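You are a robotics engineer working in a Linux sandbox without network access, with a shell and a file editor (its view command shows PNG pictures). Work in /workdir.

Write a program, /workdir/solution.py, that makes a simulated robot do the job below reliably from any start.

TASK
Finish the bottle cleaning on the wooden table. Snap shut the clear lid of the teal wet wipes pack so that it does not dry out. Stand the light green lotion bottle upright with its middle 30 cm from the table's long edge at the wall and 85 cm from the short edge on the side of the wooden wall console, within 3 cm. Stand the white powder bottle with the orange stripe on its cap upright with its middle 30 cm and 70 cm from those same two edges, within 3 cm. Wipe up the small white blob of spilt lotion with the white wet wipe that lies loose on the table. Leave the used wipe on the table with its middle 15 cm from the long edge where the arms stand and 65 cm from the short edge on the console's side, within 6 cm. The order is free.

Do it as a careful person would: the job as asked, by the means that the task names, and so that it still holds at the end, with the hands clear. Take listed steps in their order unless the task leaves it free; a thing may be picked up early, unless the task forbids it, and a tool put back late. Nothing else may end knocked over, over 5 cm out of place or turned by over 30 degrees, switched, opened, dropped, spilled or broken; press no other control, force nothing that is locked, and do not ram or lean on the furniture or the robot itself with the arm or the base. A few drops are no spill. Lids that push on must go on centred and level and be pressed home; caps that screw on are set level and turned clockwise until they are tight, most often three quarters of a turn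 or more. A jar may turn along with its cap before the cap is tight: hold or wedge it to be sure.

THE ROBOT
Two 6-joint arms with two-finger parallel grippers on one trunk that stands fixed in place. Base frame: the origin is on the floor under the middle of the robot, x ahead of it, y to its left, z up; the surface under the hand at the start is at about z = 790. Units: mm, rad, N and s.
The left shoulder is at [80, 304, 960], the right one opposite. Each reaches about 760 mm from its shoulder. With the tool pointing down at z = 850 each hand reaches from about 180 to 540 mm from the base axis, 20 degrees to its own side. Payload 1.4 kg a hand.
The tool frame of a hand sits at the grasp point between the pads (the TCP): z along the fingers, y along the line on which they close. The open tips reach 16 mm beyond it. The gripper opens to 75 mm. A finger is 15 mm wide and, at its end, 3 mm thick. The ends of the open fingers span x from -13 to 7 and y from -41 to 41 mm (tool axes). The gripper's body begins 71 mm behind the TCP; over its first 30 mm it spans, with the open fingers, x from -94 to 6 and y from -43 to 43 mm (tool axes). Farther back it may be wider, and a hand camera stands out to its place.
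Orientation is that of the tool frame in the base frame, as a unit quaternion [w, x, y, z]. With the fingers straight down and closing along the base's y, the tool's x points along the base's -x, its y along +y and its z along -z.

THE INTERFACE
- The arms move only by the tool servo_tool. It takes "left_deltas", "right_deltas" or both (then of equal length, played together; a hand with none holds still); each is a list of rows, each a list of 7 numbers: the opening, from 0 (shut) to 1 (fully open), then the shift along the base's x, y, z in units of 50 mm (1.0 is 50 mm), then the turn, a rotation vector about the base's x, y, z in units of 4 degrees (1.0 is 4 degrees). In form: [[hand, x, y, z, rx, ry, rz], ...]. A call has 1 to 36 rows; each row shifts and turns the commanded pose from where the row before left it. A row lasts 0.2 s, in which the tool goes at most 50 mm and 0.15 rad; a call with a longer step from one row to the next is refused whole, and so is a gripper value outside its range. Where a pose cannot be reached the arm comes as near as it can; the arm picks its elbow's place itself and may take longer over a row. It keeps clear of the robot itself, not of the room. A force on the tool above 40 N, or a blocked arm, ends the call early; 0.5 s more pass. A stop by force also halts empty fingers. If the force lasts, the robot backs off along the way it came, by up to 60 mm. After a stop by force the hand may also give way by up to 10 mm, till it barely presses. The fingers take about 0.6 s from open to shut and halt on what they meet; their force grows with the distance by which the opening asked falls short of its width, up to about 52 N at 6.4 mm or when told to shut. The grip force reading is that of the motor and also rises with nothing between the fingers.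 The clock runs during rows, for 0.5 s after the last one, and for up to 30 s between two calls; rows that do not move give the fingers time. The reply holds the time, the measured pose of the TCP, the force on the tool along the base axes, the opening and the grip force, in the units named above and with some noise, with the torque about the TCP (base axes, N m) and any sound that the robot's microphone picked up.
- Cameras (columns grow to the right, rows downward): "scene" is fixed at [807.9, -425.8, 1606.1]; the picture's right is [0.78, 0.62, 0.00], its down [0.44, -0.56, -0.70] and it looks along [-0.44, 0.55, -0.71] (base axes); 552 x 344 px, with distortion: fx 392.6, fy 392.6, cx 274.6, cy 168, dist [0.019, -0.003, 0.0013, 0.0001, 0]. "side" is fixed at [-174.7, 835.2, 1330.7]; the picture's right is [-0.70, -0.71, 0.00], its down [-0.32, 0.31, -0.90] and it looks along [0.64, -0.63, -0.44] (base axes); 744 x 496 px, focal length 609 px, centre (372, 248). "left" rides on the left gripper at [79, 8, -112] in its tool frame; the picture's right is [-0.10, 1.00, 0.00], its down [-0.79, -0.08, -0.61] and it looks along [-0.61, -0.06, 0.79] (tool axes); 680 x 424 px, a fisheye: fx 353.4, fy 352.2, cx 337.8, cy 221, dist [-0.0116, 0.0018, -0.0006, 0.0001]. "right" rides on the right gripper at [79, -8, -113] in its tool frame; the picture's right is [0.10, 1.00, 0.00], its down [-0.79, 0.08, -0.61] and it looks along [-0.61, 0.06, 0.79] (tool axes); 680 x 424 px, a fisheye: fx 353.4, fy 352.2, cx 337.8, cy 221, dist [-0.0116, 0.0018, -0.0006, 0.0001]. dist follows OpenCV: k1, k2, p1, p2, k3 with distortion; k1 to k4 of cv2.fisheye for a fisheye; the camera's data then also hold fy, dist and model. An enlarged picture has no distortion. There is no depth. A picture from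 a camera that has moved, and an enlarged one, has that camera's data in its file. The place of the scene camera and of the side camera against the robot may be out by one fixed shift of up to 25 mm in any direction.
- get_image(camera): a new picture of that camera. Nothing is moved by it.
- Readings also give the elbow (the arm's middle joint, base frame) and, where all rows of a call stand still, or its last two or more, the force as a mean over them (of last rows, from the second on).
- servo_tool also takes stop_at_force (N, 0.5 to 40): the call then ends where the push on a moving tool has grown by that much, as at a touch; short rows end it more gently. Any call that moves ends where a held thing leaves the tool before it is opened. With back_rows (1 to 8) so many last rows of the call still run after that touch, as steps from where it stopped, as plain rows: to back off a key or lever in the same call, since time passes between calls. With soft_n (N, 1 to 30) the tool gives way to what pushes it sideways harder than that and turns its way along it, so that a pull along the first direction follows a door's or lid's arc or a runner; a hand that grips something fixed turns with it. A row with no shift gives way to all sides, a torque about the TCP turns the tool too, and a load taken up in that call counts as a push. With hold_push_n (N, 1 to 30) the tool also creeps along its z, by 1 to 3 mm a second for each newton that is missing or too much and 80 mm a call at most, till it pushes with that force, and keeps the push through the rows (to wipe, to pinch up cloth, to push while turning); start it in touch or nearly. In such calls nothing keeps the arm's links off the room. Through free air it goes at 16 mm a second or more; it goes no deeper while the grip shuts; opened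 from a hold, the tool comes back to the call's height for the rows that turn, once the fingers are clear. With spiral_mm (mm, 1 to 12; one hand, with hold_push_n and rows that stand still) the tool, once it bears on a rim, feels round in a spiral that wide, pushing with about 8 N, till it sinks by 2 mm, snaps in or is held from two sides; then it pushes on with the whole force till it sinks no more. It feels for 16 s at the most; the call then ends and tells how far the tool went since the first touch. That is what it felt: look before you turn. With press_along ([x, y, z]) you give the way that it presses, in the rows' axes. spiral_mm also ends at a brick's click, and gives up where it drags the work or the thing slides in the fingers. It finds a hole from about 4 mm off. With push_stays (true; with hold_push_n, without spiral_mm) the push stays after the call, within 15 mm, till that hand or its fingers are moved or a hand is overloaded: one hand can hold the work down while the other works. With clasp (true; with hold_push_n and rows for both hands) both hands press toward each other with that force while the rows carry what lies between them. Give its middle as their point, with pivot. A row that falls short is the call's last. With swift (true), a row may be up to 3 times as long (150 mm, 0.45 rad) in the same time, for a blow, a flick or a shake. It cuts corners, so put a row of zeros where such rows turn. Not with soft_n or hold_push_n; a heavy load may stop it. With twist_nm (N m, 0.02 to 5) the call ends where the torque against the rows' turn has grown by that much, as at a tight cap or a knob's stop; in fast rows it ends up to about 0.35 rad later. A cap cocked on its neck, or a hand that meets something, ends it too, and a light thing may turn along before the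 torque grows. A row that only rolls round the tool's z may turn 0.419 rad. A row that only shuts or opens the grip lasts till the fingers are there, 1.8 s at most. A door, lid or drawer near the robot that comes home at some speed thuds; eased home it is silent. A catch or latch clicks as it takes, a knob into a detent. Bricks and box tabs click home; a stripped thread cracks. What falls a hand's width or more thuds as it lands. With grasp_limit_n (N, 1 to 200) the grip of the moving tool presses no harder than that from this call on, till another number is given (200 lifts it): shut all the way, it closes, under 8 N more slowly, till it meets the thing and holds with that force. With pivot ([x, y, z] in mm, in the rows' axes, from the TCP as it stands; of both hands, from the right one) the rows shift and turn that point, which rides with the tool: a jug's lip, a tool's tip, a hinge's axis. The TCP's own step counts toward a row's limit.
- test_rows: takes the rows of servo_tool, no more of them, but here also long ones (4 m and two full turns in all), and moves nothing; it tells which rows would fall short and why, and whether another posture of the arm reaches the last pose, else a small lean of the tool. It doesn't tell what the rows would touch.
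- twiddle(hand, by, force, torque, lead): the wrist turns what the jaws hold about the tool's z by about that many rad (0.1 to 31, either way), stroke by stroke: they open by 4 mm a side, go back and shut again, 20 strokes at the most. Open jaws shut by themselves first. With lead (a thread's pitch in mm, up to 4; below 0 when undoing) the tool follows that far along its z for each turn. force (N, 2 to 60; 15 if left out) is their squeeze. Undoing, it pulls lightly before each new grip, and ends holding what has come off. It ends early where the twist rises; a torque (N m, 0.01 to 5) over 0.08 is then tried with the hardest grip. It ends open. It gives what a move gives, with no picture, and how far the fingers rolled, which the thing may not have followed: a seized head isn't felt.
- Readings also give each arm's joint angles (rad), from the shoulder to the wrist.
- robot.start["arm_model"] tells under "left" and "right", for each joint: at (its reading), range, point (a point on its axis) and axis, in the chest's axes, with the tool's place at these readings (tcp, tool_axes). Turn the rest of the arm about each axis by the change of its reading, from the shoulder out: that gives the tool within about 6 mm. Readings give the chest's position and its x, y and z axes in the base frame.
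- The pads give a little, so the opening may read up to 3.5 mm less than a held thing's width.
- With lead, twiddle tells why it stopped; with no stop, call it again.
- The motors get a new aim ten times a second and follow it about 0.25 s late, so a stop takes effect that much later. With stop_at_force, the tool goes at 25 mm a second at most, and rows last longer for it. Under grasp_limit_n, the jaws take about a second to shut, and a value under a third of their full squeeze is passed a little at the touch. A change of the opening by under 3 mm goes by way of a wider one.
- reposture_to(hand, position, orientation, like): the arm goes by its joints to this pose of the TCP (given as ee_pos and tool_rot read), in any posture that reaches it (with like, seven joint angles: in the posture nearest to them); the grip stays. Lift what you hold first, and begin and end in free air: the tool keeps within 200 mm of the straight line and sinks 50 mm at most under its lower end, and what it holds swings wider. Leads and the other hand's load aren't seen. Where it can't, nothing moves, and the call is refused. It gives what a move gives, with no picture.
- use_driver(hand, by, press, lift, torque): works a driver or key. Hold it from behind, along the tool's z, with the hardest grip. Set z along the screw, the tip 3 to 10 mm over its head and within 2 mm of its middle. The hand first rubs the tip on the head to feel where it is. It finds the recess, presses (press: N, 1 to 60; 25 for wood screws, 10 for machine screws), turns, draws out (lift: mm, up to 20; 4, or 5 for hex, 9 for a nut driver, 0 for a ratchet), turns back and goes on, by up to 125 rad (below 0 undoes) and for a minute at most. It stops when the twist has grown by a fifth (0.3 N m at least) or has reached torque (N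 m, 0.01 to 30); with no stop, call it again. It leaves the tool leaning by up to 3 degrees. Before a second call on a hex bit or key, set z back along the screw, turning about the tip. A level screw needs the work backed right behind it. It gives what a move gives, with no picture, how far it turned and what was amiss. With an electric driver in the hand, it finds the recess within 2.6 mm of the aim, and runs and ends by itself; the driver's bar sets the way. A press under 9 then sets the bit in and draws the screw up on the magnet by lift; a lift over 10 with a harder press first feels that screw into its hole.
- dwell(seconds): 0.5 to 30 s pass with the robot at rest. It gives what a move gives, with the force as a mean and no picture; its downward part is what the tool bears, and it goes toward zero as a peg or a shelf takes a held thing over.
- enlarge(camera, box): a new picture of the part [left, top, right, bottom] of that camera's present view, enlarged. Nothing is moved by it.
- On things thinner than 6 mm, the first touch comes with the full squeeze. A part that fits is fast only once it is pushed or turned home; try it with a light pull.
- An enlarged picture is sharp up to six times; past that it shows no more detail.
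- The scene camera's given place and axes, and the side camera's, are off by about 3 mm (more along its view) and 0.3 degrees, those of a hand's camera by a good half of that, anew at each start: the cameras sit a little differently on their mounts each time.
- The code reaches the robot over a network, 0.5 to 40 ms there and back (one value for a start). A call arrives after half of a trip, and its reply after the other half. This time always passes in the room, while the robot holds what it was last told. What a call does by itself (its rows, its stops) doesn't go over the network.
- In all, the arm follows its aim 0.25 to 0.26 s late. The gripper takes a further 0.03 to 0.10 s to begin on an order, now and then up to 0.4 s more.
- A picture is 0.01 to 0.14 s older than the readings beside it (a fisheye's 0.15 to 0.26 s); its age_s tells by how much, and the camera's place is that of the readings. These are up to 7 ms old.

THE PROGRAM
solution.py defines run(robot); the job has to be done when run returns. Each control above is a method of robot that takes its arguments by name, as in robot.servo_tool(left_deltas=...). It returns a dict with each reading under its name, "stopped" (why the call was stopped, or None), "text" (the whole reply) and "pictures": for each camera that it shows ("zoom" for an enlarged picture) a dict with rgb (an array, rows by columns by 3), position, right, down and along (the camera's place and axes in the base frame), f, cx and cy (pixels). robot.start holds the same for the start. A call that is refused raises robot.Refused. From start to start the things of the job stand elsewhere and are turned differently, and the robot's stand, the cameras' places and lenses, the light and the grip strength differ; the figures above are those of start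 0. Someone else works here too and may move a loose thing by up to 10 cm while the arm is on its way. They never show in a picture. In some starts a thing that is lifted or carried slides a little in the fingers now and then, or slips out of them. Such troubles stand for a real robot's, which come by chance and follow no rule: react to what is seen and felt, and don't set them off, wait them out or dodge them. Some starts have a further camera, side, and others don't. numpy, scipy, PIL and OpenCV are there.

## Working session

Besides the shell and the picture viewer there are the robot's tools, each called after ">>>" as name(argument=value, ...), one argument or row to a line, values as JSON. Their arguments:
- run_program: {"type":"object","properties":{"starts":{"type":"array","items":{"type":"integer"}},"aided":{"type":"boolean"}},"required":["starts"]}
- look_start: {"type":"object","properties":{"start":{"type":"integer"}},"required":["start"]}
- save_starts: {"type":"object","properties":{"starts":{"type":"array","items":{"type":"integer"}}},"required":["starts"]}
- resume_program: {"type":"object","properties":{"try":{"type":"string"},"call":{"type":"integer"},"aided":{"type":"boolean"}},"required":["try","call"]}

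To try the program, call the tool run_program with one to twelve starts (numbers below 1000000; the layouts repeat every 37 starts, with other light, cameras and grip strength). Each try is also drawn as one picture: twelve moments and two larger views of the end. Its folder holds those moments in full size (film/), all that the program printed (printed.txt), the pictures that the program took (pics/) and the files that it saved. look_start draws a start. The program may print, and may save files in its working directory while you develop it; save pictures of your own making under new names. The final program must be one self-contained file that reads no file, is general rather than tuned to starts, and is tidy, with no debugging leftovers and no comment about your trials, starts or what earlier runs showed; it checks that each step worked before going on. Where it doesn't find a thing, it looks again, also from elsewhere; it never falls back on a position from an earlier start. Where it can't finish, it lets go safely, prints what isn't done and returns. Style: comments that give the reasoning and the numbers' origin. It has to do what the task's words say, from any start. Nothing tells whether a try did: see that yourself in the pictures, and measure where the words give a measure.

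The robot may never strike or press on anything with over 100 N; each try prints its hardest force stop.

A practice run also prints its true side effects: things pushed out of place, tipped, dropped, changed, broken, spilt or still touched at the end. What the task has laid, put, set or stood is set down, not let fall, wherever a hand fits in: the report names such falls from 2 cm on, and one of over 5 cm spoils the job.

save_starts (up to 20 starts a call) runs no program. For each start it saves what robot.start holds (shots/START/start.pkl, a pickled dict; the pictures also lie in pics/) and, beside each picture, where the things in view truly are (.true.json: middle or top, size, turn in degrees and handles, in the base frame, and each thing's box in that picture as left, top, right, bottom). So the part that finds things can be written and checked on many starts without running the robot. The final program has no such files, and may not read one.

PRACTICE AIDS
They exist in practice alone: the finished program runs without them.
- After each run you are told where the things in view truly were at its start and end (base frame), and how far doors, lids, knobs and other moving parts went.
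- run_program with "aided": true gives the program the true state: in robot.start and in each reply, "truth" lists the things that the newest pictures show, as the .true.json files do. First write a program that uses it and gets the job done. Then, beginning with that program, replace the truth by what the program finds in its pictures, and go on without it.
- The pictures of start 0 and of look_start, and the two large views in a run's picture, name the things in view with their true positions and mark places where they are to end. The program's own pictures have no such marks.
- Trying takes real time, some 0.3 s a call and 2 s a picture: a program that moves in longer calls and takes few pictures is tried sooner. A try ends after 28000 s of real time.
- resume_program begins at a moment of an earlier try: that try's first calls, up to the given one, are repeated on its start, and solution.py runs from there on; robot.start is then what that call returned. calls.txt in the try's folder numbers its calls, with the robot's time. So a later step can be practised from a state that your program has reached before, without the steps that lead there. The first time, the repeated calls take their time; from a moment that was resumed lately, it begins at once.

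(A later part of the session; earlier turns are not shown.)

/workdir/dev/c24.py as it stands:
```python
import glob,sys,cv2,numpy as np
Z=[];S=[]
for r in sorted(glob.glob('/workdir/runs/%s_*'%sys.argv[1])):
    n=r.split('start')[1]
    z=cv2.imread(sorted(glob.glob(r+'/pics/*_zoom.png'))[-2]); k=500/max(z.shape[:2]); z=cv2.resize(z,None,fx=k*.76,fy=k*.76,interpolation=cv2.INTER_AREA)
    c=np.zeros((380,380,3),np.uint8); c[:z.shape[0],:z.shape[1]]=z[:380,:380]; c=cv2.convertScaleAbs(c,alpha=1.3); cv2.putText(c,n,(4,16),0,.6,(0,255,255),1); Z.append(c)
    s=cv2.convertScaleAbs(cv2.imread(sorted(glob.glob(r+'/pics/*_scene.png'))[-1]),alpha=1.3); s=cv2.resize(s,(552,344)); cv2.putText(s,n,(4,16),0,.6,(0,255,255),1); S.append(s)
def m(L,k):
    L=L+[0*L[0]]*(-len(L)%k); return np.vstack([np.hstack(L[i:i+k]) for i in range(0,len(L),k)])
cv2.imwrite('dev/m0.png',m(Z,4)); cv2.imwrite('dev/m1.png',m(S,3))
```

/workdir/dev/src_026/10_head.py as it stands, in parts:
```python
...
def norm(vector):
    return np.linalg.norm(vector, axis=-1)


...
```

View /workdir/runs/028_start463760/film.png

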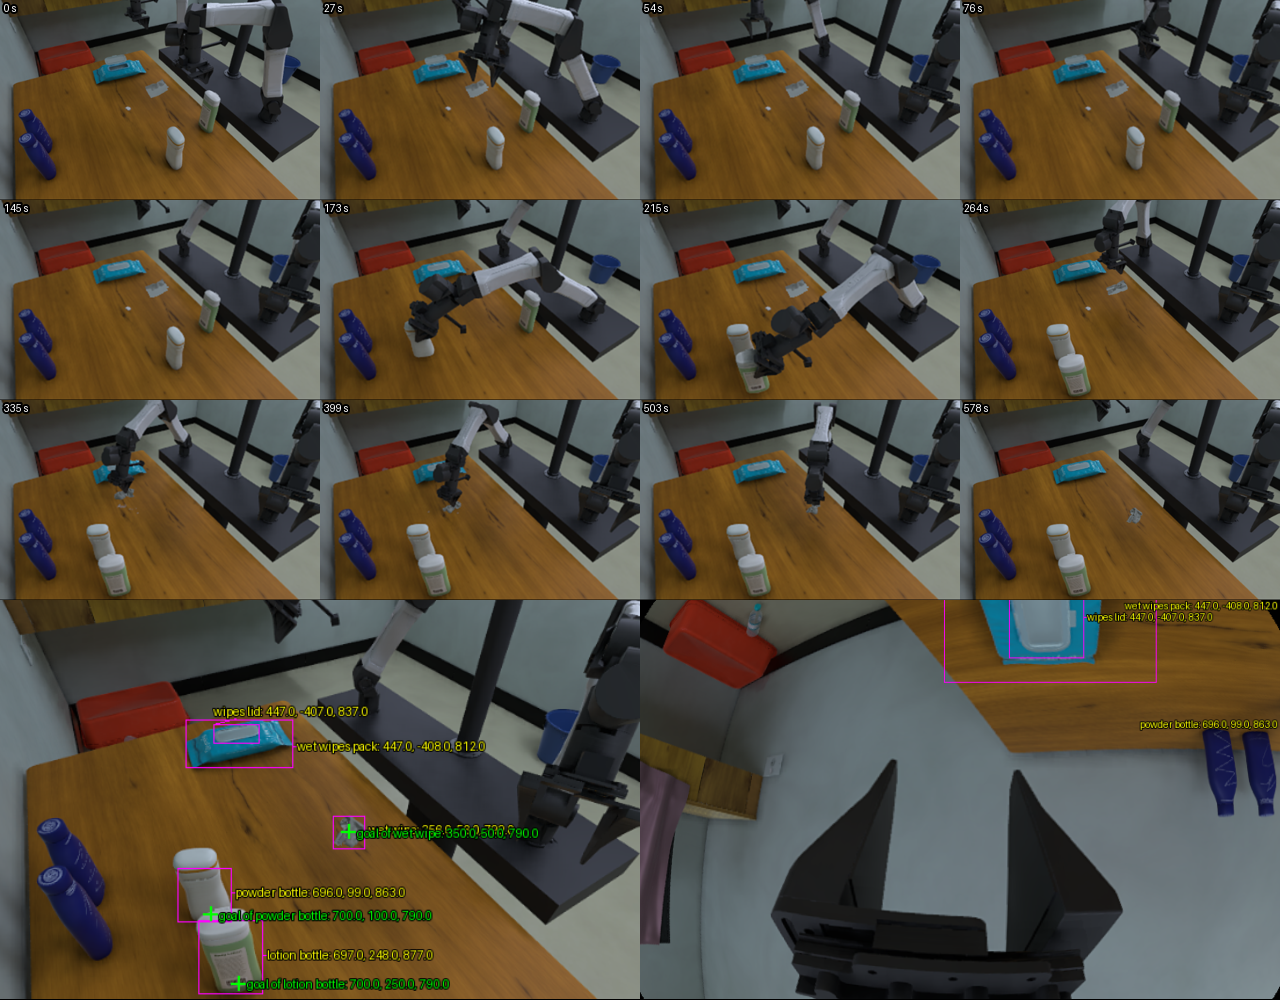

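View /workdir/dev/m0.png

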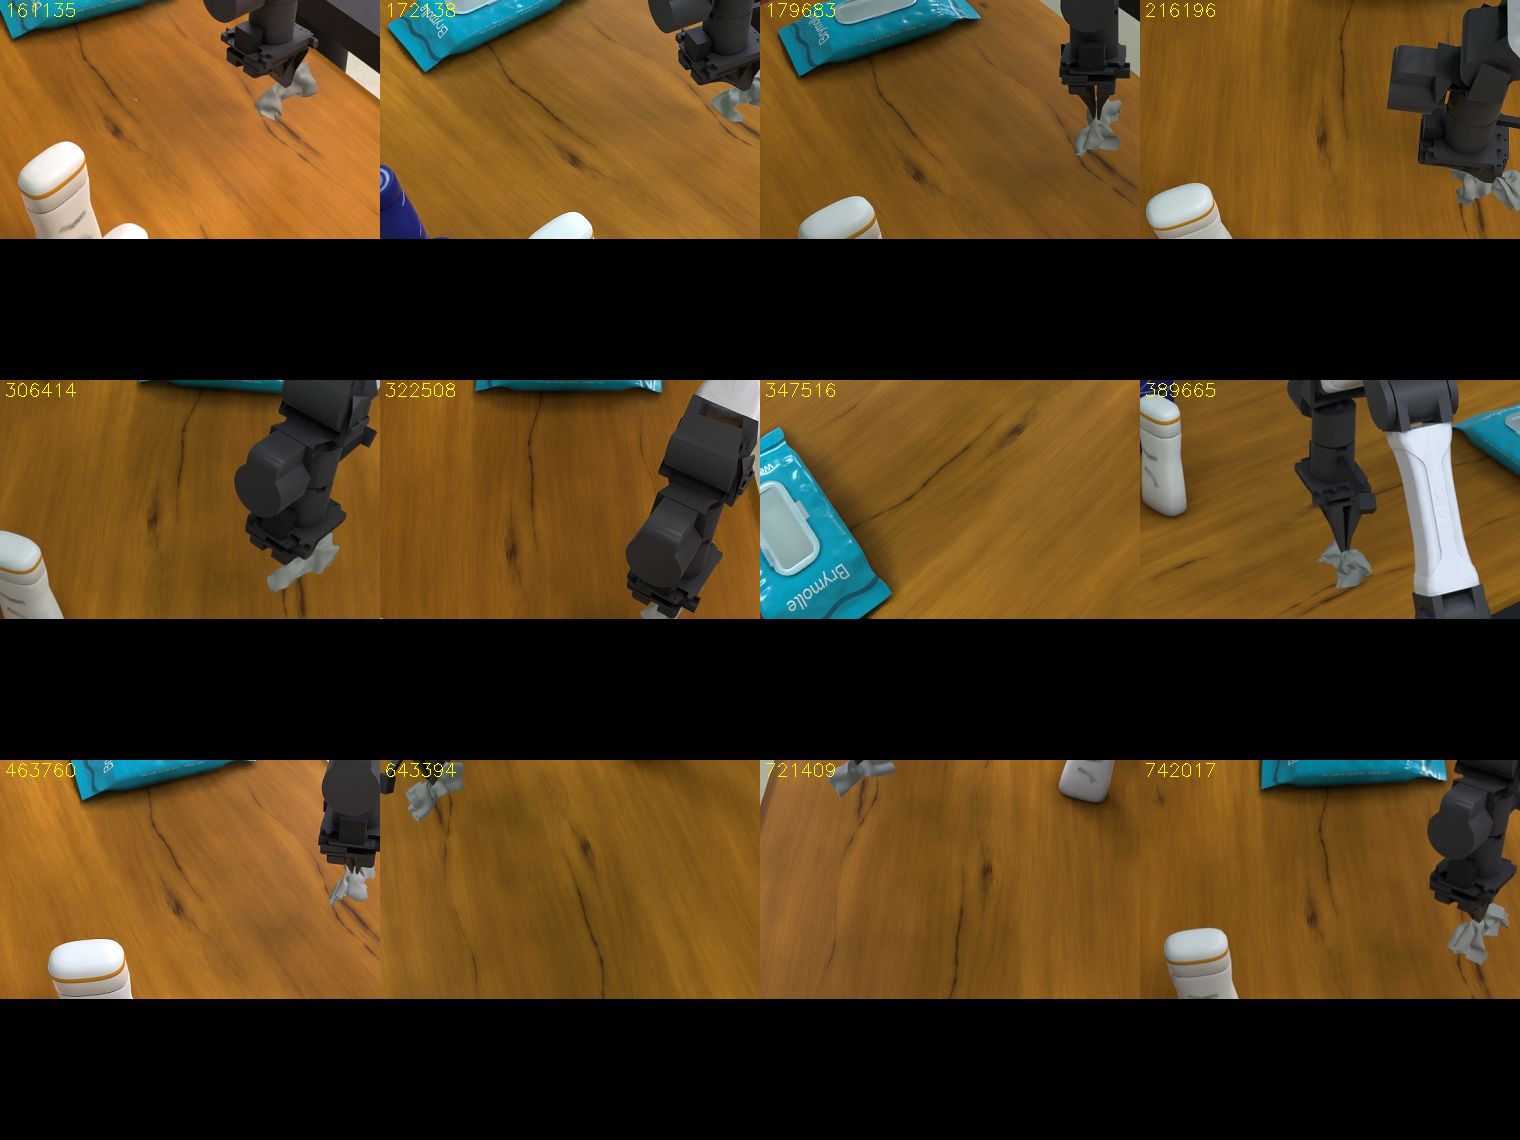

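View /workdir/dev/m1.png

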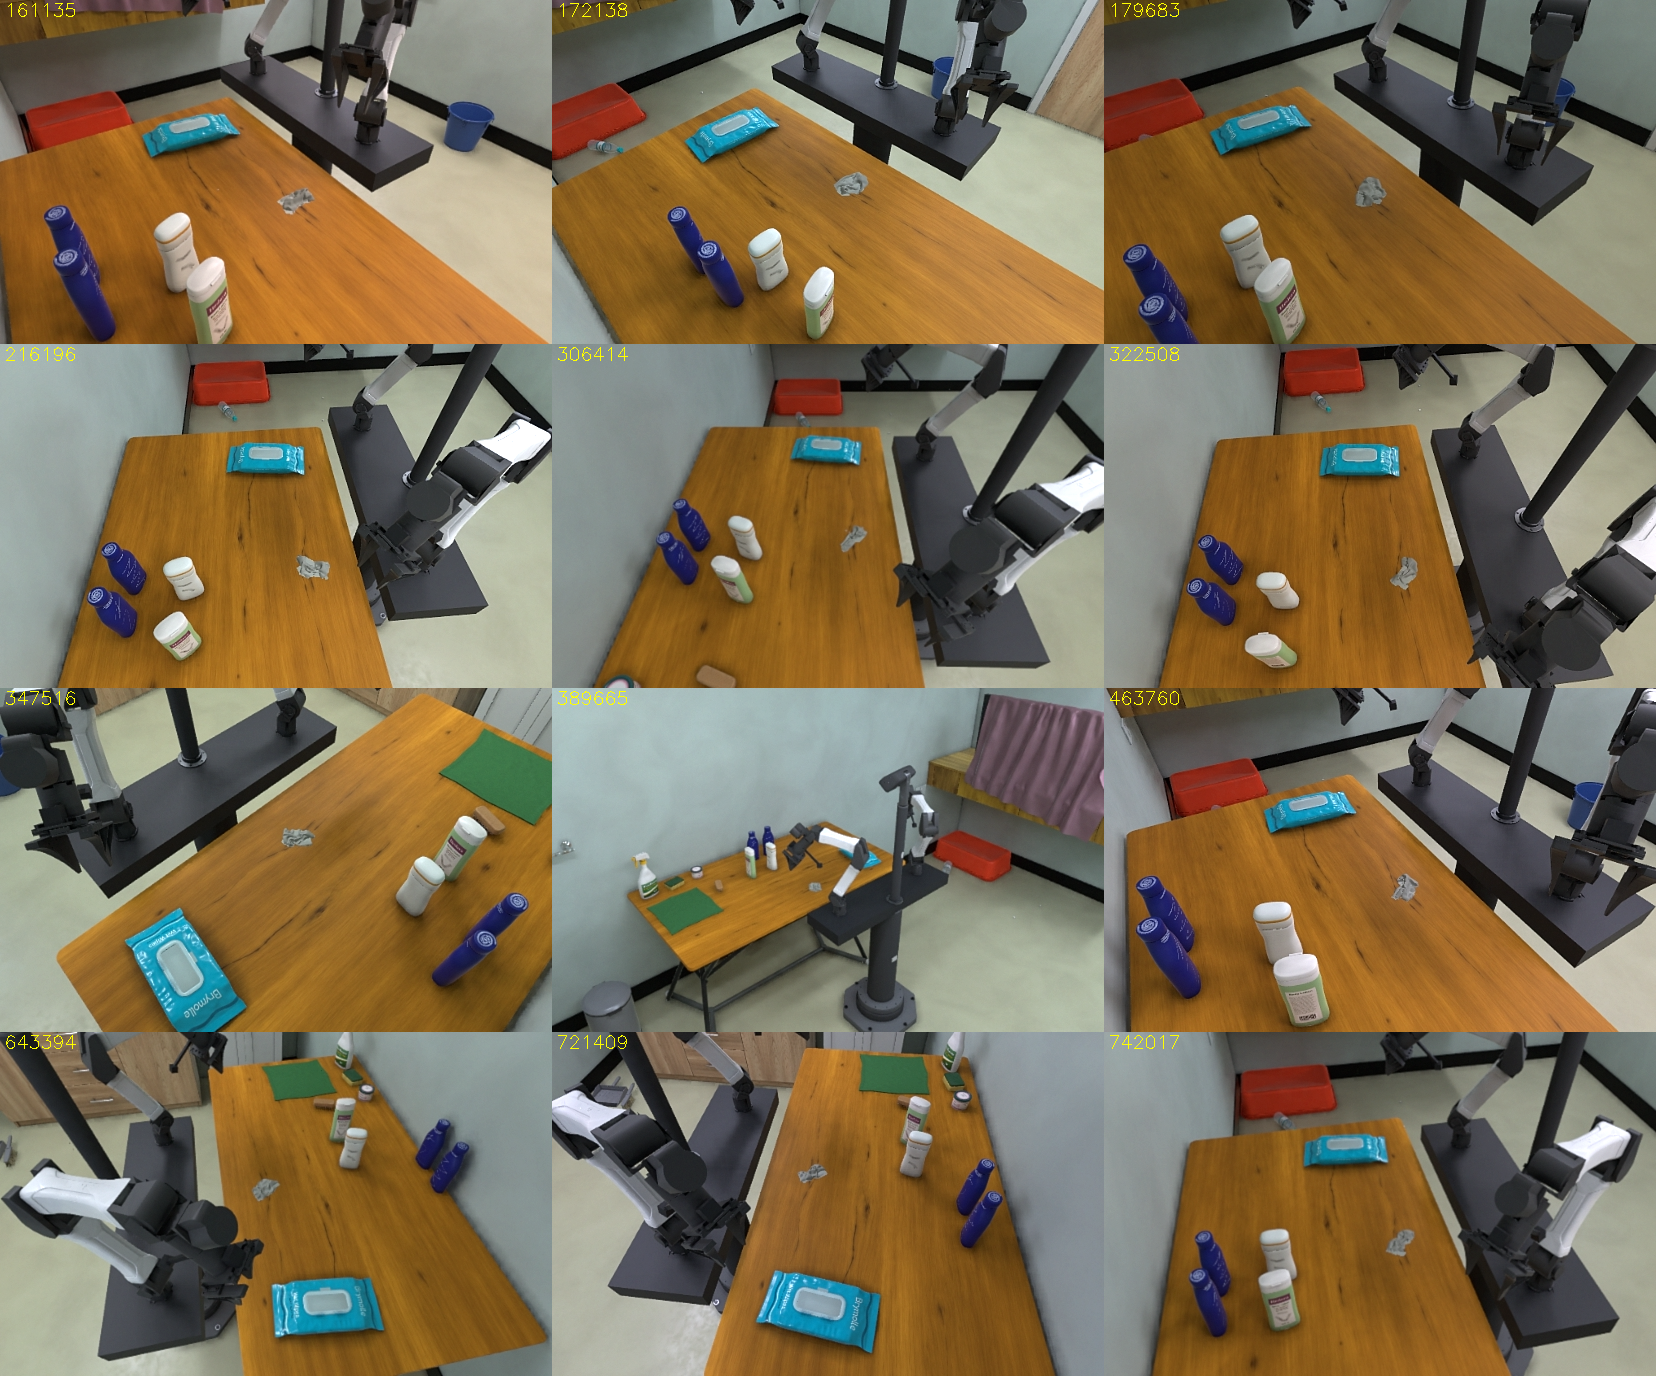

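```bash
cd /workdir && sed -n '140,290p' runs/028_start463760/calls.txt | cut -c1-110 | paste - - | column -t -s$'\t' | cut -c1-200; ls runs/028_start463760/pics/*.png | xargs -n1 basename | tail -50 | tr '\n' ' '
```

```text
094_zoom.png 096_left.png 097_scene.png 099_zoom.png 101_left.png 102_scene.png 117_zoom.png 120_left.png 123_left.png 127_zoom.png 129_left.png 130_scene.png 142_zoom.png 145_left.png 150_zoom.png 152_right.png 153_scene.png 165_zoom.png 167_right.png 170_zoom.png 172_right.png 173_scene.png 183_right.png 198_right.png 199_zoom.png 201_right.png 207_right.png 219_right.png 220_zoom.png 222_right.png 228_right.png 240_right.png 241_zoom.png 243_right.png 249_right.png 264_right.png 265_zoom.png 267_right.png 272_right.png 287_right.png 288_zoom.png 290_right.png 295_right.png 308_right.png 309_zoom.png 311_right.png 315_right.png 320_zoom.png 322_right.png 324_scene.png bash: column: command not found
```

```bash
cd /workdir && sed -n '148,185p' runs/028_start463760/calls.txt | cut -c1-160; python3 - <<'E'
import cv2,numpy as np
r='runs/028_start463760/pics/'
L=[]
for n in ['150_zoom','152_right','165_zoom','167_right','172_right','183_right']:
    a=cv2.resize(cv2.imread(r+n+'.png'),(552,344)); a=cv2.convertScaleAbs(a,alpha=1.3); cv2.putText(a,n,(4,16),0,.6,(0,255,255),1); L.append(a)
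cv2.imwrite('dev/m2.png',np.vstack([np.hstack(L[:3]),np.hstack(L[3:])]))
# end positions against the goals (table centre -> goals: lotion +100,+100; powder +100,-50; wipe -250,-100)
R={463760:((600,150),(697,248),(696,99),(356,56)),216196:((600,350),(696,452),(699,301),(343,259)),179683:((650,200),(746,297),(745,145),(399,93)),742017:((600,150),(697,247),(695,100),(353,48)),389665:((650,300),(745,401),(744,253),(395,186)),721409:((600,150),(699,249),(697,101),(357,51)),643394:((650,150),(750,250),(743,101),(405,44)),322508:((600,200),(702,299),(700,149),(351,100)),347516:((600,150),(702,250),(697,101),(359,43)),306414:((600,150),(690,250),(685,107),(351,47)),161135:((600,450),(693,549),(692,403),(349,344)),172138:((650,300),(744,401),(747,251),(396,198))}
for s,(t,*p) in R.items():
    print(s, np.linalg.norm(np.array(p)-t-np.array([[100,100],[100,-50],[-250,-100]]),axis=1).round(0))
E
```

```text
148 262.6 s servo_tool
149 262.6 s enlarge
150 263.6 s dwell
151 263.6 s get_image
152 264.4 s get_image
153 266.4 s servo_tool
154 268.5 s servo_tool
155 269.6 s servo_tool
156 281.7 s servo_tool
157 284.3 s servo_tool
158 288.8 s servo_tool
159 290.9 s servo_tool
160 291.9 s dwell
161 291.9 s get_image
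162 292.8 s servo_tool
163 293.8 s servo_tool
164 294.7 s servo_tool
165 295.6 s servo_tool
166 298.1 s servo_tool
167 305.8 s servo_tool
168 313.6 s servo_tool
169 317.1 s servo_tool
170 319.4 s servo_tool
171 323.7 s servo_tool
172 325.2 s servo_tool
173 326.3 s dwell
174 326.3 s get_image
175 326.3 s enlarge
176 327.3 s dwell
177 327.3 s get_image
178 329.4 s servo_tool
179 332.9 s servo_tool
180 334.9 s servo_tool
181 335.9 s dwell
182 335.9 s get_image
183 336.8 s servo_tool
184 337.7 s servo_tool
185 340.2 s servo_tool
463760 [4. 4. 8.]
216196 [ 4.  1. 11.]
179683 [5. 7. 7.]
742017 [4. 5. 4.]
389665 [ 5.  7. 15.]
721409 [1. 3. 7.]
643394 [0. 7. 8.]
322508 [2. 1. 1.]
347516 [ 2.  3. 11.]
306414 [10. 17.  3.]
161135 [7. 9. 6.]
172138 [6. 3. 4.]
```

View /workdir/dev/m2.png

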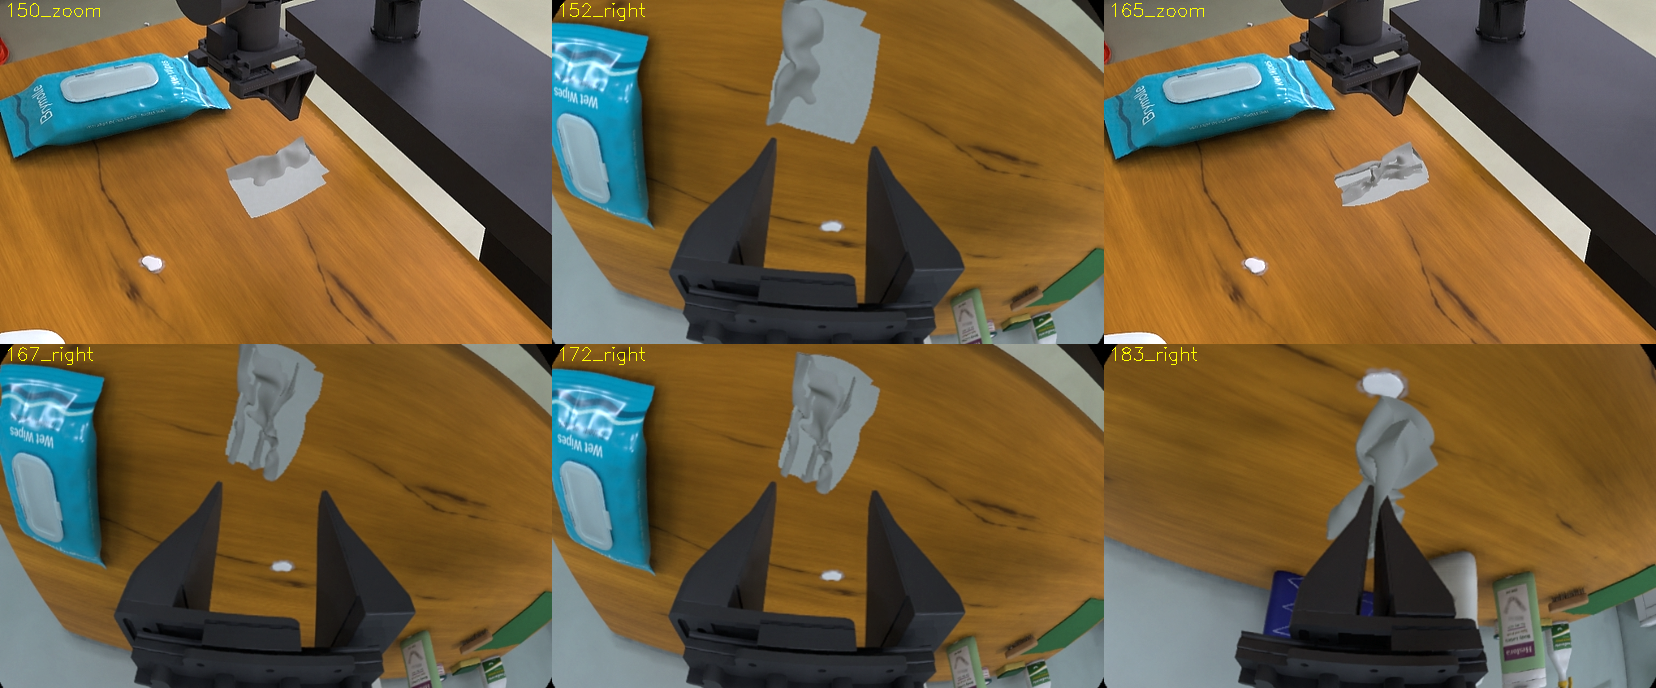

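```bash
cd /workdir && md5sum solution.py dev/clean_026.py
```

```text
70de2c90eca90f8544e1a285eb74bce2  solution.py
70de2c90eca90f8544e1a285eb74bce2  dev/clean_026.py
```

>>> run_program(
  starts=[316622,919333,753093,604584,795783,927864,727170,166503,195053,931630,970812,331086],
  aided=false,
)

```text
start 316622: the program ran to its end; ended at 425 s after 234 calls; force stops 0; side effects: none; picture: runs/029_start316622/film.png
truly, at the start (base frame, mm): wipes lid middle [439.0, -471.0, 845.0], turned to 163.2 degrees (shut 0.0, open 172.0); lotion bottle middle [464.0, 253.0, 877.0], turned -90.0 degrees; wooden table top [600.0, 150.0, 790.0], turned -90.0 degrees; powder bottle middle [607.0, 219.0, 863.0], turned -90.0 degrees; wet wipe middle [324.0, -166.0, 794.0], its own corners [[263.0, -141.0, 793.0], [383.0, -154.0, 790.0], [388.0, -114.0, 790.0], [278.0, -125.0, 790.0]], 49% lying open; flip lid middle [464.0, 253.0, 969.0], turned to -0.0 degrees (shut 0.0, open 150.0); wet wipes pack middle [447.0, -408.0, 812.0], turned -7.0 degrees; bottle cap middle [607.0, 219.0, 940.0], turned -90.0 degrees
truly, at the end (base frame, mm): wipes lid middle [447.0, -407.0, 837.0], turned to -0.0 degrees (shut 0.0, open 172.0); lotion bottle middle [705.0, 243.0, 877.0], turned -17.0 degrees; wooden table top [600.0, 150.0, 790.0], turned -90.0 degrees; powder bottle middle [695.0, 98.0, 863.0], turned -12.0 degrees; wet wipe middle [350.0, 45.0, 796.0], its own corners [[307.0, 20.0, 790.0], [379.0, 89.0, 799.0], [363.0, 87.0, 790.0], [315.0, 48.0, 790.0]], 29% lying open; wet wipes pack middle [447.0, -408.0, 812.0], turned -7.0 degrees
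truly, parts that move: wipes lid turns from 0 (shut) to 172 (open) degrees: 163.2 at the start, -0 to 163.2 on the way, -0 at the end; flip lid turns from 0 (shut) to 150 (open) degrees: -0 at the start, -0 to -0 on the way, -0 at the end
Done.

start 919333: the program ran to its end; ended at 414 s after 222 calls; force stops 0; side effects: none; picture: runs/029_start919333/film.png
truly, at the start (base frame, mm): wipes lid middle [439.0, -471.0, 845.0], turned to 163.2 degrees (shut 0.0, open 172.0); lotion bottle middle [381.0, 144.0, 877.0], turned -90.0 degrees; wooden table top [600.0, 150.0, 790.0], turned -90.0 degrees; powder bottle middle [490.0, 199.0, 863.0], turned -90.0 degrees; wet wipe middle [324.0, -166.0, 794.0], its own corners [[263.0, -141.0, 793.0], [383.0, -154.0, 790.0], [388.0, -114.0, 790.0], [278.0, -125.0, 790.0]], 49% lying open; flip lid middle [381.0, 144.0, 969.0], turned to -0.0 degrees (shut 0.0, open 150.0); bottle cap middle [490.0, 199.0, 940.0], turned -90.0 degrees; wet wipes pack middle [447.0, -408.0, 812.0], turned -7.0 degrees
truly, at the end (base frame, mm): wipes lid middle [447.0, -407.0, 837.0], turned to -0.0 degrees (shut 0.0, open 172.0); lotion bottle middle [696.0, 252.0, 877.0], turned -18.0 degrees; wooden table top [600.0, 150.0, 790.0], turned -90.0 degrees; powder bottle middle [693.0, 99.0, 863.0], turned -34.0 degrees; wet wipe middle [346.0, 51.0, 797.0], its own corners [[318.0, 17.0, 790.0], [374.0, 81.0, 791.0], [355.0, 83.0, 791.0], [313.0, 29.0, 790.0]], 24% lying open; wet wipes pack middle [447.0, -408.0, 812.0], turned -7.0 degrees
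truly, parts that move: wipes lid turns from 0 (shut) to 172 (open) degrees: 163.2 at the start, -0 to 163.2 on the way, -0 at the end; flip lid turns from 0 (shut) to 150 (open) degrees: -0 at the start, -0 to -0 on the way, -0 at the end
Done.

start 753093: the program ran to its end; ended at 516 s after 262 calls; force stops 0; side effects: none; picture: runs/029_start753093/film.png
truly, at the start (base frame, mm): wipes lid middle [439.0, -471.0, 845.0], turned to 163.2 degrees (shut 0.0, open 172.0); lotion bottle middle [392.0, 403.0, 877.0], turned -90.0 degrees; wooden table top [600.0, 150.0, 790.0], turned -90.0 degrees; powder bottle middle [512.0, 423.0, 863.0], turned -90.0 degrees; wet wipe middle [324.0, -166.0, 794.0], its own corners [[263.0, -141.0, 793.0], [383.0, -154.0, 790.0], [388.0, -114.0, 790.0], [278.0, -125.0, 790.0]], 49% lying open; wet wipes pack middle [447.0, -408.0, 812.0], turned -7.0 degrees; flip lid middle [392.0, 403.0, 969.0], turned to -0.0 degrees (shut 0.0, open 150.0); bottle cap middle [512.0, 423.0, 940.0], turned -90.0 degrees
truly, at the end (base frame, mm): wipes lid middle [447.0, -407.0, 837.0], turned to -0.0 degrees (shut 0.0, open 172.0); lotion bottle middle [698.0, 248.0, 877.0], turned 180.0 degrees; wooden table top [600.0, 150.0, 790.0], turned -90.0 degrees; powder bottle middle [695.0, 97.0, 863.0], turned 179.0 degrees; wet wipe middle [356.0, 38.0, 797.0], its own corners [[318.0, 30.0, 801.0], [372.0, 64.0, 790.0], [362.0, 82.0, 790.0], [331.0, 33.0, 790.0]], 23% lying open; wet wipes pack middle [447.0, -408.0, 812.0], turned -7.0 degrees
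truly, parts that move: wipes lid turns from 0 (shut) to 172 (open) degrees: 163.2 at the start, -0 to 163.2 on the way, -0 at the end; flip lid turns from 0 (shut) to 150 (open) degrees: -0 at the start, -0 to -0 on the way, -0 at the end
Done.

start 604584: the program ran to its end; ended at 469 s after 244 calls; force stops 0; side effects: none; picture: runs/029_start604584/film.png
truly, at the start (base frame, mm): wipes lid middle [439.0, -421.0, 845.0], turned to 163.2 degrees (shut 0.0, open 172.0); lotion bottle middle [417.0, 176.0, 877.0], turned -90.0 degrees; wooden table top [600.0, 200.0, 790.0], turned -90.0 degrees; powder bottle middle [570.0, 173.0, 863.0], turned -90.0 degrees; wet wipe middle [324.0, -116.0, 794.0], its own corners [[263.0, -91.0, 793.0], [383.0, -104.0, 790.0], [388.0, -64.0, 790.0], [278.0, -75.0, 790.0]], 49% lying open; flip lid middle [417.0, 176.0, 969.0], turned to -0.0 degrees (shut 0.0, open 150.0); bottle cap middle [570.0, 173.0, 940.0], turned -90.0 degrees; wet wipes pack middle [447.0, -358.0, 812.0], turned -7.0 degrees
truly, at the end (base frame, mm): wipes lid middle [447.0, -357.0, 837.0], turned to -0.0 degrees (shut 0.0, open 172.0); lotion bottle middle [699.0, 300.0, 877.0], turned -25.0 degrees; wooden table top [600.0, 200.0, 790.0], turned -90.0 degrees; powder bottle middle [697.0, 150.0, 863.0], turned -35.0 degrees; wet wipe middle [361.0, 94.0, 797.0], its own corners [[339.0, 75.0, 790.0], [373.0, 125.0, 791.0], [378.0, 113.0, 791.0], [309.0, 98.0, 790.0]], 30% lying open; wet wipes pack middle [447.0, -358.0, 812.0], turned -7.0 degrees; flip lid middle [699.0, 300.0, 969.0], turned to -0.0 degrees (shut 0.0, open 150.0)
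truly, parts that move: wipes lid turns from 0 (shut) to 172 (open) degrees: 163.2 at the start, -0 to 163.2 on the way, -0 at the end; flip lid turns from 0 (shut) to 150 (open) degrees: -0 at the start, -0 to -0 on the way, -0 at the end
Done.

start 795783: the program ran to its end; ended at 392 s after 215 calls; force stops 0; side effects: none; picture: runs/029_start795783/film.png
truly, at the start (base frame, mm): wipes lid middle [439.0, -371.0, 845.0], turned to 163.2 degrees (shut 0.0, open 172.0); lotion bottle middle [331.0, 414.0, 877.0], turned -90.0 degrees; wooden table top [600.0, 250.0, 790.0], turned -90.0 degrees; powder bottle middle [395.0, 377.0, 863.0], turned -90.0 degrees; wet wipe middle [324.0, -66.0, 794.0], its own corners [[263.0, -41.0, 793.0], [383.0, -54.0, 790.0], [388.0, -14.0, 790.0], [278.0, -25.0, 790.0]], 49% lying open; bottle cap middle [395.0, 377.0, 940.0], turned -90.0 degrees; flip lid middle [331.0, 414.0, 969.0], turned to -0.0 degrees (shut 0.0, open 150.0); wet wipes pack middle [447.0, -308.0, 812.0], turned -7.0 degrees
truly, at the end (base frame, mm): wipes lid middle [447.0, -307.0, 837.0], turned to -0.0 degrees (shut 0.0, open 172.0); lotion bottle middle [700.0, 354.0, 877.0], turned -150.0 degrees; wooden table top [600.0, 250.0, 790.0], turned -90.0 degrees; powder bottle middle [696.0, 198.0, 863.0], turned -173.0 degrees; wet wipe middle [346.0, 146.0, 797.0], its own corners [[339.0, 172.0, 792.0], [382.0, 131.0, 790.0], [393.0, 122.0, 790.0], [334.0, 196.0, 790.0]], 30% lying open; wet wipes pack middle [447.0, -308.0, 812.0], turned -7.0 degrees; flip lid middle [700.0, 354.0, 969.0], turned to -0.0 degrees (shut 0.0, open 150.0)
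truly, parts that move: wipes lid turns from 0 (shut) to 172 (open) degrees: 163.2 at the start, -0 to 163.2 on the way, -0 at the end; flip lid turns from 0 (shut) to 150 (open) degrees: -0 at the start, -0 to -0 on the way, -0 at the end
Done.

start 927864: the program ran to its end; ended at 401 s after 210 calls; force stops 0; side effects: none; picture: runs/029_start927864/film.png
truly, at the start (base frame, mm): wipes lid middle [439.0, -471.0, 845.0], turned to 163.2 degrees (shut 0.0, open 172.0); lotion bottle middle [330.0, 266.0, 877.0], turned -90.0 degrees; wooden table top [600.0, 150.0, 790.0], turned -90.0 degrees; powder bottle middle [473.0, 354.0, 863.0], turned -90.0 degrees; wet wipe middle [324.0, -166.0, 794.0], its own corners [[263.0, -141.0, 793.0], [383.0, -154.0, 790.0], [388.0, -114.0, 790.0], [278.0, -125.0, 790.0]], 49% lying open; flip lid middle [330.0, 266.0, 969.0], turned to -0.0 degrees (shut 0.0, open 150.0); wet wipes pack middle [447.0, -408.0, 812.0], turned -7.0 degrees; bottle cap middle [473.0, 354.0, 940.0], turned -90.0 degrees
truly, at the end (base frame, mm): wipes lid middle [447.0, -407.0, 837.0], turned to -0.0 degrees (shut 0.0, open 172.0); lotion bottle middle [700.0, 250.0, 877.0], turned -8.0 degrees; wooden table top [600.0, 150.0, 790.0], turned -90.0 degrees; powder bottle middle [696.0, 100.0, 863.0], turned 167.0 degrees; wet wipe middle [347.0, 51.0, 796.0], its own corners [[309.0, 36.0, 790.0], [388.0, 84.0, 792.0], [352.0, 100.0, 790.0], [311.0, 54.0, 790.0]], 29% lying open; wet wipes pack middle [447.0, -408.0, 812.0], turned -7.0 degrees
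truly, parts that move: wipes lid turns from 0 (shut) to 172 (open) degrees: 163.2 at the start, -0 to 163.2 on the way, -0 at the end; flip lid turns from 0 (shut) to 150 (open) degrees: -0 at the start, -0 to -0 on the way, -0 at the end
Done.

start 727170: the program ran to its end; ended at 432 s after 217 calls; force stops 0; side effects: none; picture: runs/029_start727170/film.png
truly, at the start (base frame, mm): wipes lid middle [439.0, -371.0, 845.0], turned to 163.2 degrees (shut 0.0, open 172.0); lotion bottle middle [357.0, 353.0, 877.0], turned -90.0 degrees; wooden table top [600.0, 250.0, 790.0], turned -90.0 degrees; powder bottle middle [404.0, 247.0, 863.0], turned -90.0 degrees; wet wipe middle [324.0, -66.0, 794.0], its own corners [[263.0, -41.0, 793.0], [383.0, -54.0, 790.0], [388.0, -14.0, 790.0], [278.0, -25.0, 790.0]], 49% lying open; bottle cap middle [404.0, 247.0, 940.0], turned -90.0 degrees; flip lid middle [357.0, 353.0, 969.0], turned to -0.0 degrees (shut 0.0, open 150.0); wet wipes pack middle [447.0, -308.0, 812.0], turned -7.0 degrees
truly, at the end (base frame, mm): wipes lid middle [447.0, -307.0, 837.0], turned to -0.0 degrees (shut 0.0, open 172.0); lotion bottle middle [702.0, 350.0, 877.0], turned 176.0 degrees; wooden table top [600.0, 250.0, 790.0], turned -90.0 degrees; powder bottle middle [698.0, 199.0, 863.0], turned 158.0 degrees; wet wipe middle [344.0, 152.0, 797.0], its own corners [[347.0, 192.0, 790.0], [368.0, 155.0, 796.0], [390.0, 138.0, 790.0], [355.0, 185.0, 790.0]], 29% lying open; wet wipes pack middle [447.0, -308.0, 812.0], turned -7.0 degrees
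truly, parts that move: wipes lid turns from 0 (shut) to 172 (open) degrees: 163.2 at the start, -0 to 163.2 on the way, -0 at the end; flip lid turns from 0 (shut) to 150 (open) degrees: -0 at the start, -0 to -0 on the way, -0 at the end
Done.

start 166503: the program ran to its end; ended at 431 s after 224 calls; force stops 0; side effects: none; picture: runs/029_start166503/film.png
truly, at the start (base frame, mm): wipes lid middle [489.0, -321.0, 845.0], turned to 163.2 degrees (shut 0.0, open 172.0); lotion bottle middle [291.0, 506.0, 877.0], turned -90.0 degrees; wooden table top [650.0, 300.0, 790.0], turned -90.0 degrees; powder bottle middle [434.0, 539.0, 863.0], turned -90.0 degrees; wet wipe middle [374.0, -16.0, 794.0], its own corners [[313.0, 9.0, 793.0], [433.0, -4.0, 790.0], [438.0, 36.0, 790.0], [328.0, 25.0, 790.0]], 49% lying open; flip lid middle [291.0, 506.0, 969.0], turned to -0.0 degrees (shut 0.0, open 150.0); wet wipes pack middle [497.0, -258.0, 812.0], turned -7.0 degrees; bottle cap middle [434.0, 539.0, 940.0], turned -90.0 degrees
truly, at the end (base frame, mm): wipes lid middle [497.0, -257.0, 837.0], turned to -0.0 degrees (shut 0.0, open 172.0); lotion bottle middle [744.0, 404.0, 877.0], turned -171.0 degrees; wooden table top [650.0, 300.0, 790.0], turned -90.0 degrees; powder bottle middle [743.0, 251.0, 863.0], turned 172.0 degrees; wet wipe middle [397.0, 200.0, 797.0], its own corners [[371.0, 223.0, 790.0], [433.0, 198.0, 790.0], [441.0, 230.0, 790.0], [381.0, 230.0, 790.0]], 30% lying open; wet wipes pack middle [497.0, -258.0, 812.0], turned -7.0 degrees
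truly, parts that move: wipes lid turns from 0 (shut) to 172 (open) degrees: 163.2 at the start, -0 to 163.2 on the way, -0 at the end; flip lid turns from 0 (shut) to 150 (open) degrees: -0 at the start, -0 to -0 on the way, -0 at the end
Done.

start 195053: the program ran to its end; ended at 434 s after 229 calls; force stops 0; side effects: none; picture: runs/029_start195053/film.png
truly, at the start (base frame, mm): wipes lid middle [489.0, -421.0, 845.0], turned to 163.2 degrees (shut 0.0, open 172.0); lotion bottle middle [429.0, 87.0, 877.0], turned -90.0 degrees; wooden table top [650.0, 200.0, 790.0], turned -90.0 degrees; powder bottle middle [489.0, 36.0, 863.0], turned -90.0 degrees; wet wipe middle [374.0, -116.0, 794.0], its own corners [[313.0, -91.0, 793.0], [433.0, -104.0, 790.0], [438.0, -64.0, 790.0], [328.0, -75.0, 790.0]], 49% lying open; flip lid middle [429.0, 87.0, 969.0], turned to -0.0 degrees (shut 0.0, open 150.0); bottle cap middle [489.0, 36.0, 940.0], turned -90.0 degrees; wet wipes pack middle [497.0, -358.0, 812.0], turned -7.0 degrees
truly, at the end (base frame, mm): wipes lid middle [497.0, -357.0, 837.0], turned to -0.0 degrees (shut 0.0, open 172.0); lotion bottle middle [745.0, 301.0, 877.0], turned -4.0 degrees; wooden table top [650.0, 200.0, 790.0], turned -90.0 degrees; powder bottle middle [744.0, 152.0, 863.0], turned -9.0 degrees; wet wipe middle [402.0, 100.0, 798.0], its own corners [[364.0, 89.0, 790.0], [421.0, 122.0, 793.0], [418.0, 128.0, 790.0], [371.0, 87.0, 791.0]], 23% lying open; wet wipes pack middle [497.0, -358.0, 812.0], turned -7.0 degrees
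truly, parts that move: wipes lid turns from 0 (shut) to 172 (open) degrees: 163.2 at the start, -0 to 163.2 on the way, -0 at the end; flip lid turns from 0 (shut) to 150 (open) degrees: -0 at the start, -0 to -0 on the way, -0 at the end
Done.

start 931630: the program ran to its end; ended at 421 s after 213 calls; force stops 0; side effects: none; picture: runs/029_start931630/film.png
truly, at the start (base frame, mm): wipes lid middle [439.0, -471.0, 845.0], turned to 163.2 degrees (shut 0.0, open 172.0); lotion bottle middle [425.0, 343.0, 877.0], turned -90.0 degrees; wooden table top [600.0, 150.0, 790.0], turned -90.0 degrees; powder bottle middle [592.0, 370.0, 863.0], turned -90.0 degrees; wet wipe middle [324.0, -166.0, 794.0], its own corners [[263.0, -141.0, 793.0], [383.0, -154.0, 790.0], [388.0, -114.0, 790.0], [278.0, -125.0, 790.0]], 49% lying open; wet wipes pack middle [447.0, -408.0, 812.0], turned -7.0 degrees; flip lid middle [425.0, 343.0, 969.0], turned to -0.0 degrees (shut 0.0, open 150.0)
truly, at the end (base frame, mm): wipes lid middle [447.0, -407.0, 837.0], turned to -0.0 degrees (shut 0.0, open 172.0); lotion bottle middle [707.0, 246.0, 877.0], turned 175.0 degrees; wooden table top [600.0, 150.0, 790.0], turned -90.0 degrees; powder bottle middle [695.0, 97.0, 863.0], turned 166.0 degrees; wet wipe middle [355.0, 38.0, 798.0], its own corners [[327.0, 46.0, 793.0], [346.0, 35.0, 790.0], [357.0, 74.0, 790.0], [316.0, 47.0, 794.0]], 23% lying open; wet wipes pack middle [447.0, -408.0, 812.0], turned -7.0 degrees
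truly, parts that move: wipes lid turns from 0 (shut) to 172 (open) degrees: 163.2 at the start, -0 to 163.2 on the way, -0 at the end; flip lid turns from 0 (shut) to 150 (open) degrees: -0 at the start, -0 to -0 on the way, -0 at the end
Done.

start 970812: the program ran to its end; ended at 377 s after 210 calls; force stops 0; side effects: none; picture: runs/029_start970812/film.png
truly, at the start (base frame, mm): wipes lid middle [489.0, -471.0, 845.0], turned to 163.2 degrees (shut 0.0, open 172.0); lotion bottle middle [432.0, 195.0, 877.0], turned -90.0 degrees; wooden table top [650.0, 150.0, 790.0], turned -90.0 degrees; powder bottle middle [515.0, 295.0, 863.0], turned -90.0 degrees; wet wipe middle [374.0, -166.0, 794.0], its own corners [[313.0, -141.0, 793.0], [433.0, -154.0, 790.0], [438.0, -114.0, 790.0], [328.0, -125.0, 790.0]], 49% lying open; flip lid middle [432.0, 195.0, 969.0], turned to -0.0 degrees (shut 0.0, open 150.0); wet wipes pack middle [497.0, -408.0, 812.0], turned -7.0 degrees; bottle cap middle [515.0, 295.0, 940.0], turned -90.0 degrees
truly, at the end (base frame, mm): wipes lid middle [497.0, -407.0, 837.0], turned to -0.0 degrees (shut 0.0, open 172.0); lotion bottle middle [750.0, 252.0, 877.0], turned 11.0 degrees; wooden table top [650.0, 150.0, 790.0], turned -90.0 degrees; powder bottle middle [758.0, 97.0, 863.0], turned -17.0 degrees; wet wipe middle [400.0, 48.0, 798.0], its own corners [[365.0, 48.0, 791.0], [409.0, 75.0, 790.0], [444.0, 78.0, 794.0], [365.0, 47.0, 790.0]], 23% lying open; wet wipes pack middle [497.0, -408.0, 812.0], turned -7.0 degrees
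truly, parts that move: wipes lid turns from 0 (shut) to 172 (open) degrees: 163.2 at the start, -0 to 163.2 on the way, -0 at the end; flip lid turns from 0 (shut) to 150 (open) degrees: -0 at the start, -0 to -0 on the way, -0 at the end
Done.

start 331086: the program ran to its end; ended at 380 s after 213 calls; force stops 0; side effects: none; picture: runs/029_start331086/film.png
truly, at the start (base frame, mm): wipes lid middle [439.0, -371.0, 845.0], turned to 163.2 degrees (shut 0.0, open 172.0); lotion bottle middle [353.0, 464.0, 877.0], turned -90.0 degrees; wooden table top [600.0, 250.0, 790.0], turned -90.0 degrees; powder bottle middle [388.0, 359.0, 863.0], turned -90.0 degrees; wet wipe middle [324.0, -66.0, 794.0], its own corners [[263.0, -41.0, 793.0], [383.0, -54.0, 790.0], [388.0, -14.0, 790.0], [278.0, -25.0, 790.0]], 49% lying open; bottle cap middle [388.0, 359.0, 940.0], turned -90.0 degrees; wet wipes pack middle [447.0, -308.0, 812.0], turned -7.0 degrees; flip lid middle [353.0, 464.0, 969.0], turned to -0.0 degrees (shut 0.0, open 150.0)
truly, at the end (base frame, mm): wipes lid middle [447.0, -307.0, 837.0], turned to -0.0 degrees (shut 0.0, open 172.0); lotion bottle middle [694.0, 349.0, 877.0], turned 177.0 degrees; wooden table top [600.0, 250.0, 790.0], turned -90.0 degrees; powder bottle middle [697.0, 200.0, 863.0], turned 175.0 degrees; wet wipe middle [347.0, 151.0, 797.0], its own corners [[341.0, 187.0, 790.0], [382.0, 127.0, 791.0], [393.0, 126.0, 790.0], [349.0, 188.0, 790.0]], 28% lying open; wet wipes pack middle [447.0, -308.0, 812.0], turned -7.0 degrees; flip lid middle [694.0, 350.0, 969.0], turned to -0.0 degrees (shut 0.0, open 150.0)
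truly, parts that move: wipes lid turns from 0 (shut) to 172 (open) degrees: 163.2 at the start, -0 to 163.2 on the way, -0 at the end; flip lid turns from 0 (shut) to 150 (open) degrees: -0 at the start, -0 to -0 on the way, -0 at the end
Done.
```

```bash
cd /workdir; python3 dev/c24.py 029; md5sum solution.py dev/clean_026.py runs/029_start331086/solution.py; python3 - <<'E'
import numpy as np
R={316622:((600,150),(705,243),(695,98),(350,45)),919333:((600,150),(696,252),(693,99),(346,51)),753093:((600,150),(698,248),(695,97),(356,38)),604584:((600,200),(699,300),(697,150),(361,94)),795783:((600,250),(700,354),(696,198),(346,146)),927864:((600,150),(700,250),(696,100),(347,51)),727170:((600,250),(702,350),(698,199),(344,152)),166503:((650,300),(744,404),(743,251),(397,200)),195053:((650,200),(745,301),(744,152),(402,100)),931630:((600,150),(707,246),(695,97),(355,38)),970812:((650,150),(750,252),(758,97),(400,48)),331086:((600,250),(694,349),(697,200),(347,151))}
for s,(t,*p) in R.items():
    print(s, np.linalg.norm(np.array(p)-t-np.array([[100,100],[100,-50],[-250,-100]]),axis=1).round(0))
E
tail -qn3 runs/026_*/printed.txt runs/028_*/printed.txt runs/029_*/printed.txt | sort | uniq -c | cut -c1-200
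```

```text
70de2c90eca90f8544e1a285eb74bce2  solution.py
70de2c90eca90f8544e1a285eb74bce2  dev/clean_026.py
70de2c90eca90f8544e1a285eb74bce2  runs/029_start331086/solution.py
316622 [9. 5. 5.]
919333 [4. 7. 4.]
753093 [ 3.  6. 13.]
604584 [ 1.  3. 13.]
795783 [4. 4. 6.]
927864 [0. 4. 3.]
727170 [2. 2. 6.]
166503 [7. 7. 3.]
195053 [5. 6. 2.]
931630 [ 8.  6. 13.]
970812 [2. 9. 2.]
331086 [6. 3. 3.]
     36 Done.
      1 the right arm stopped (stopped in row 6 (right hand): the held thing left the tool; the commanded pose is now the measured one)
```

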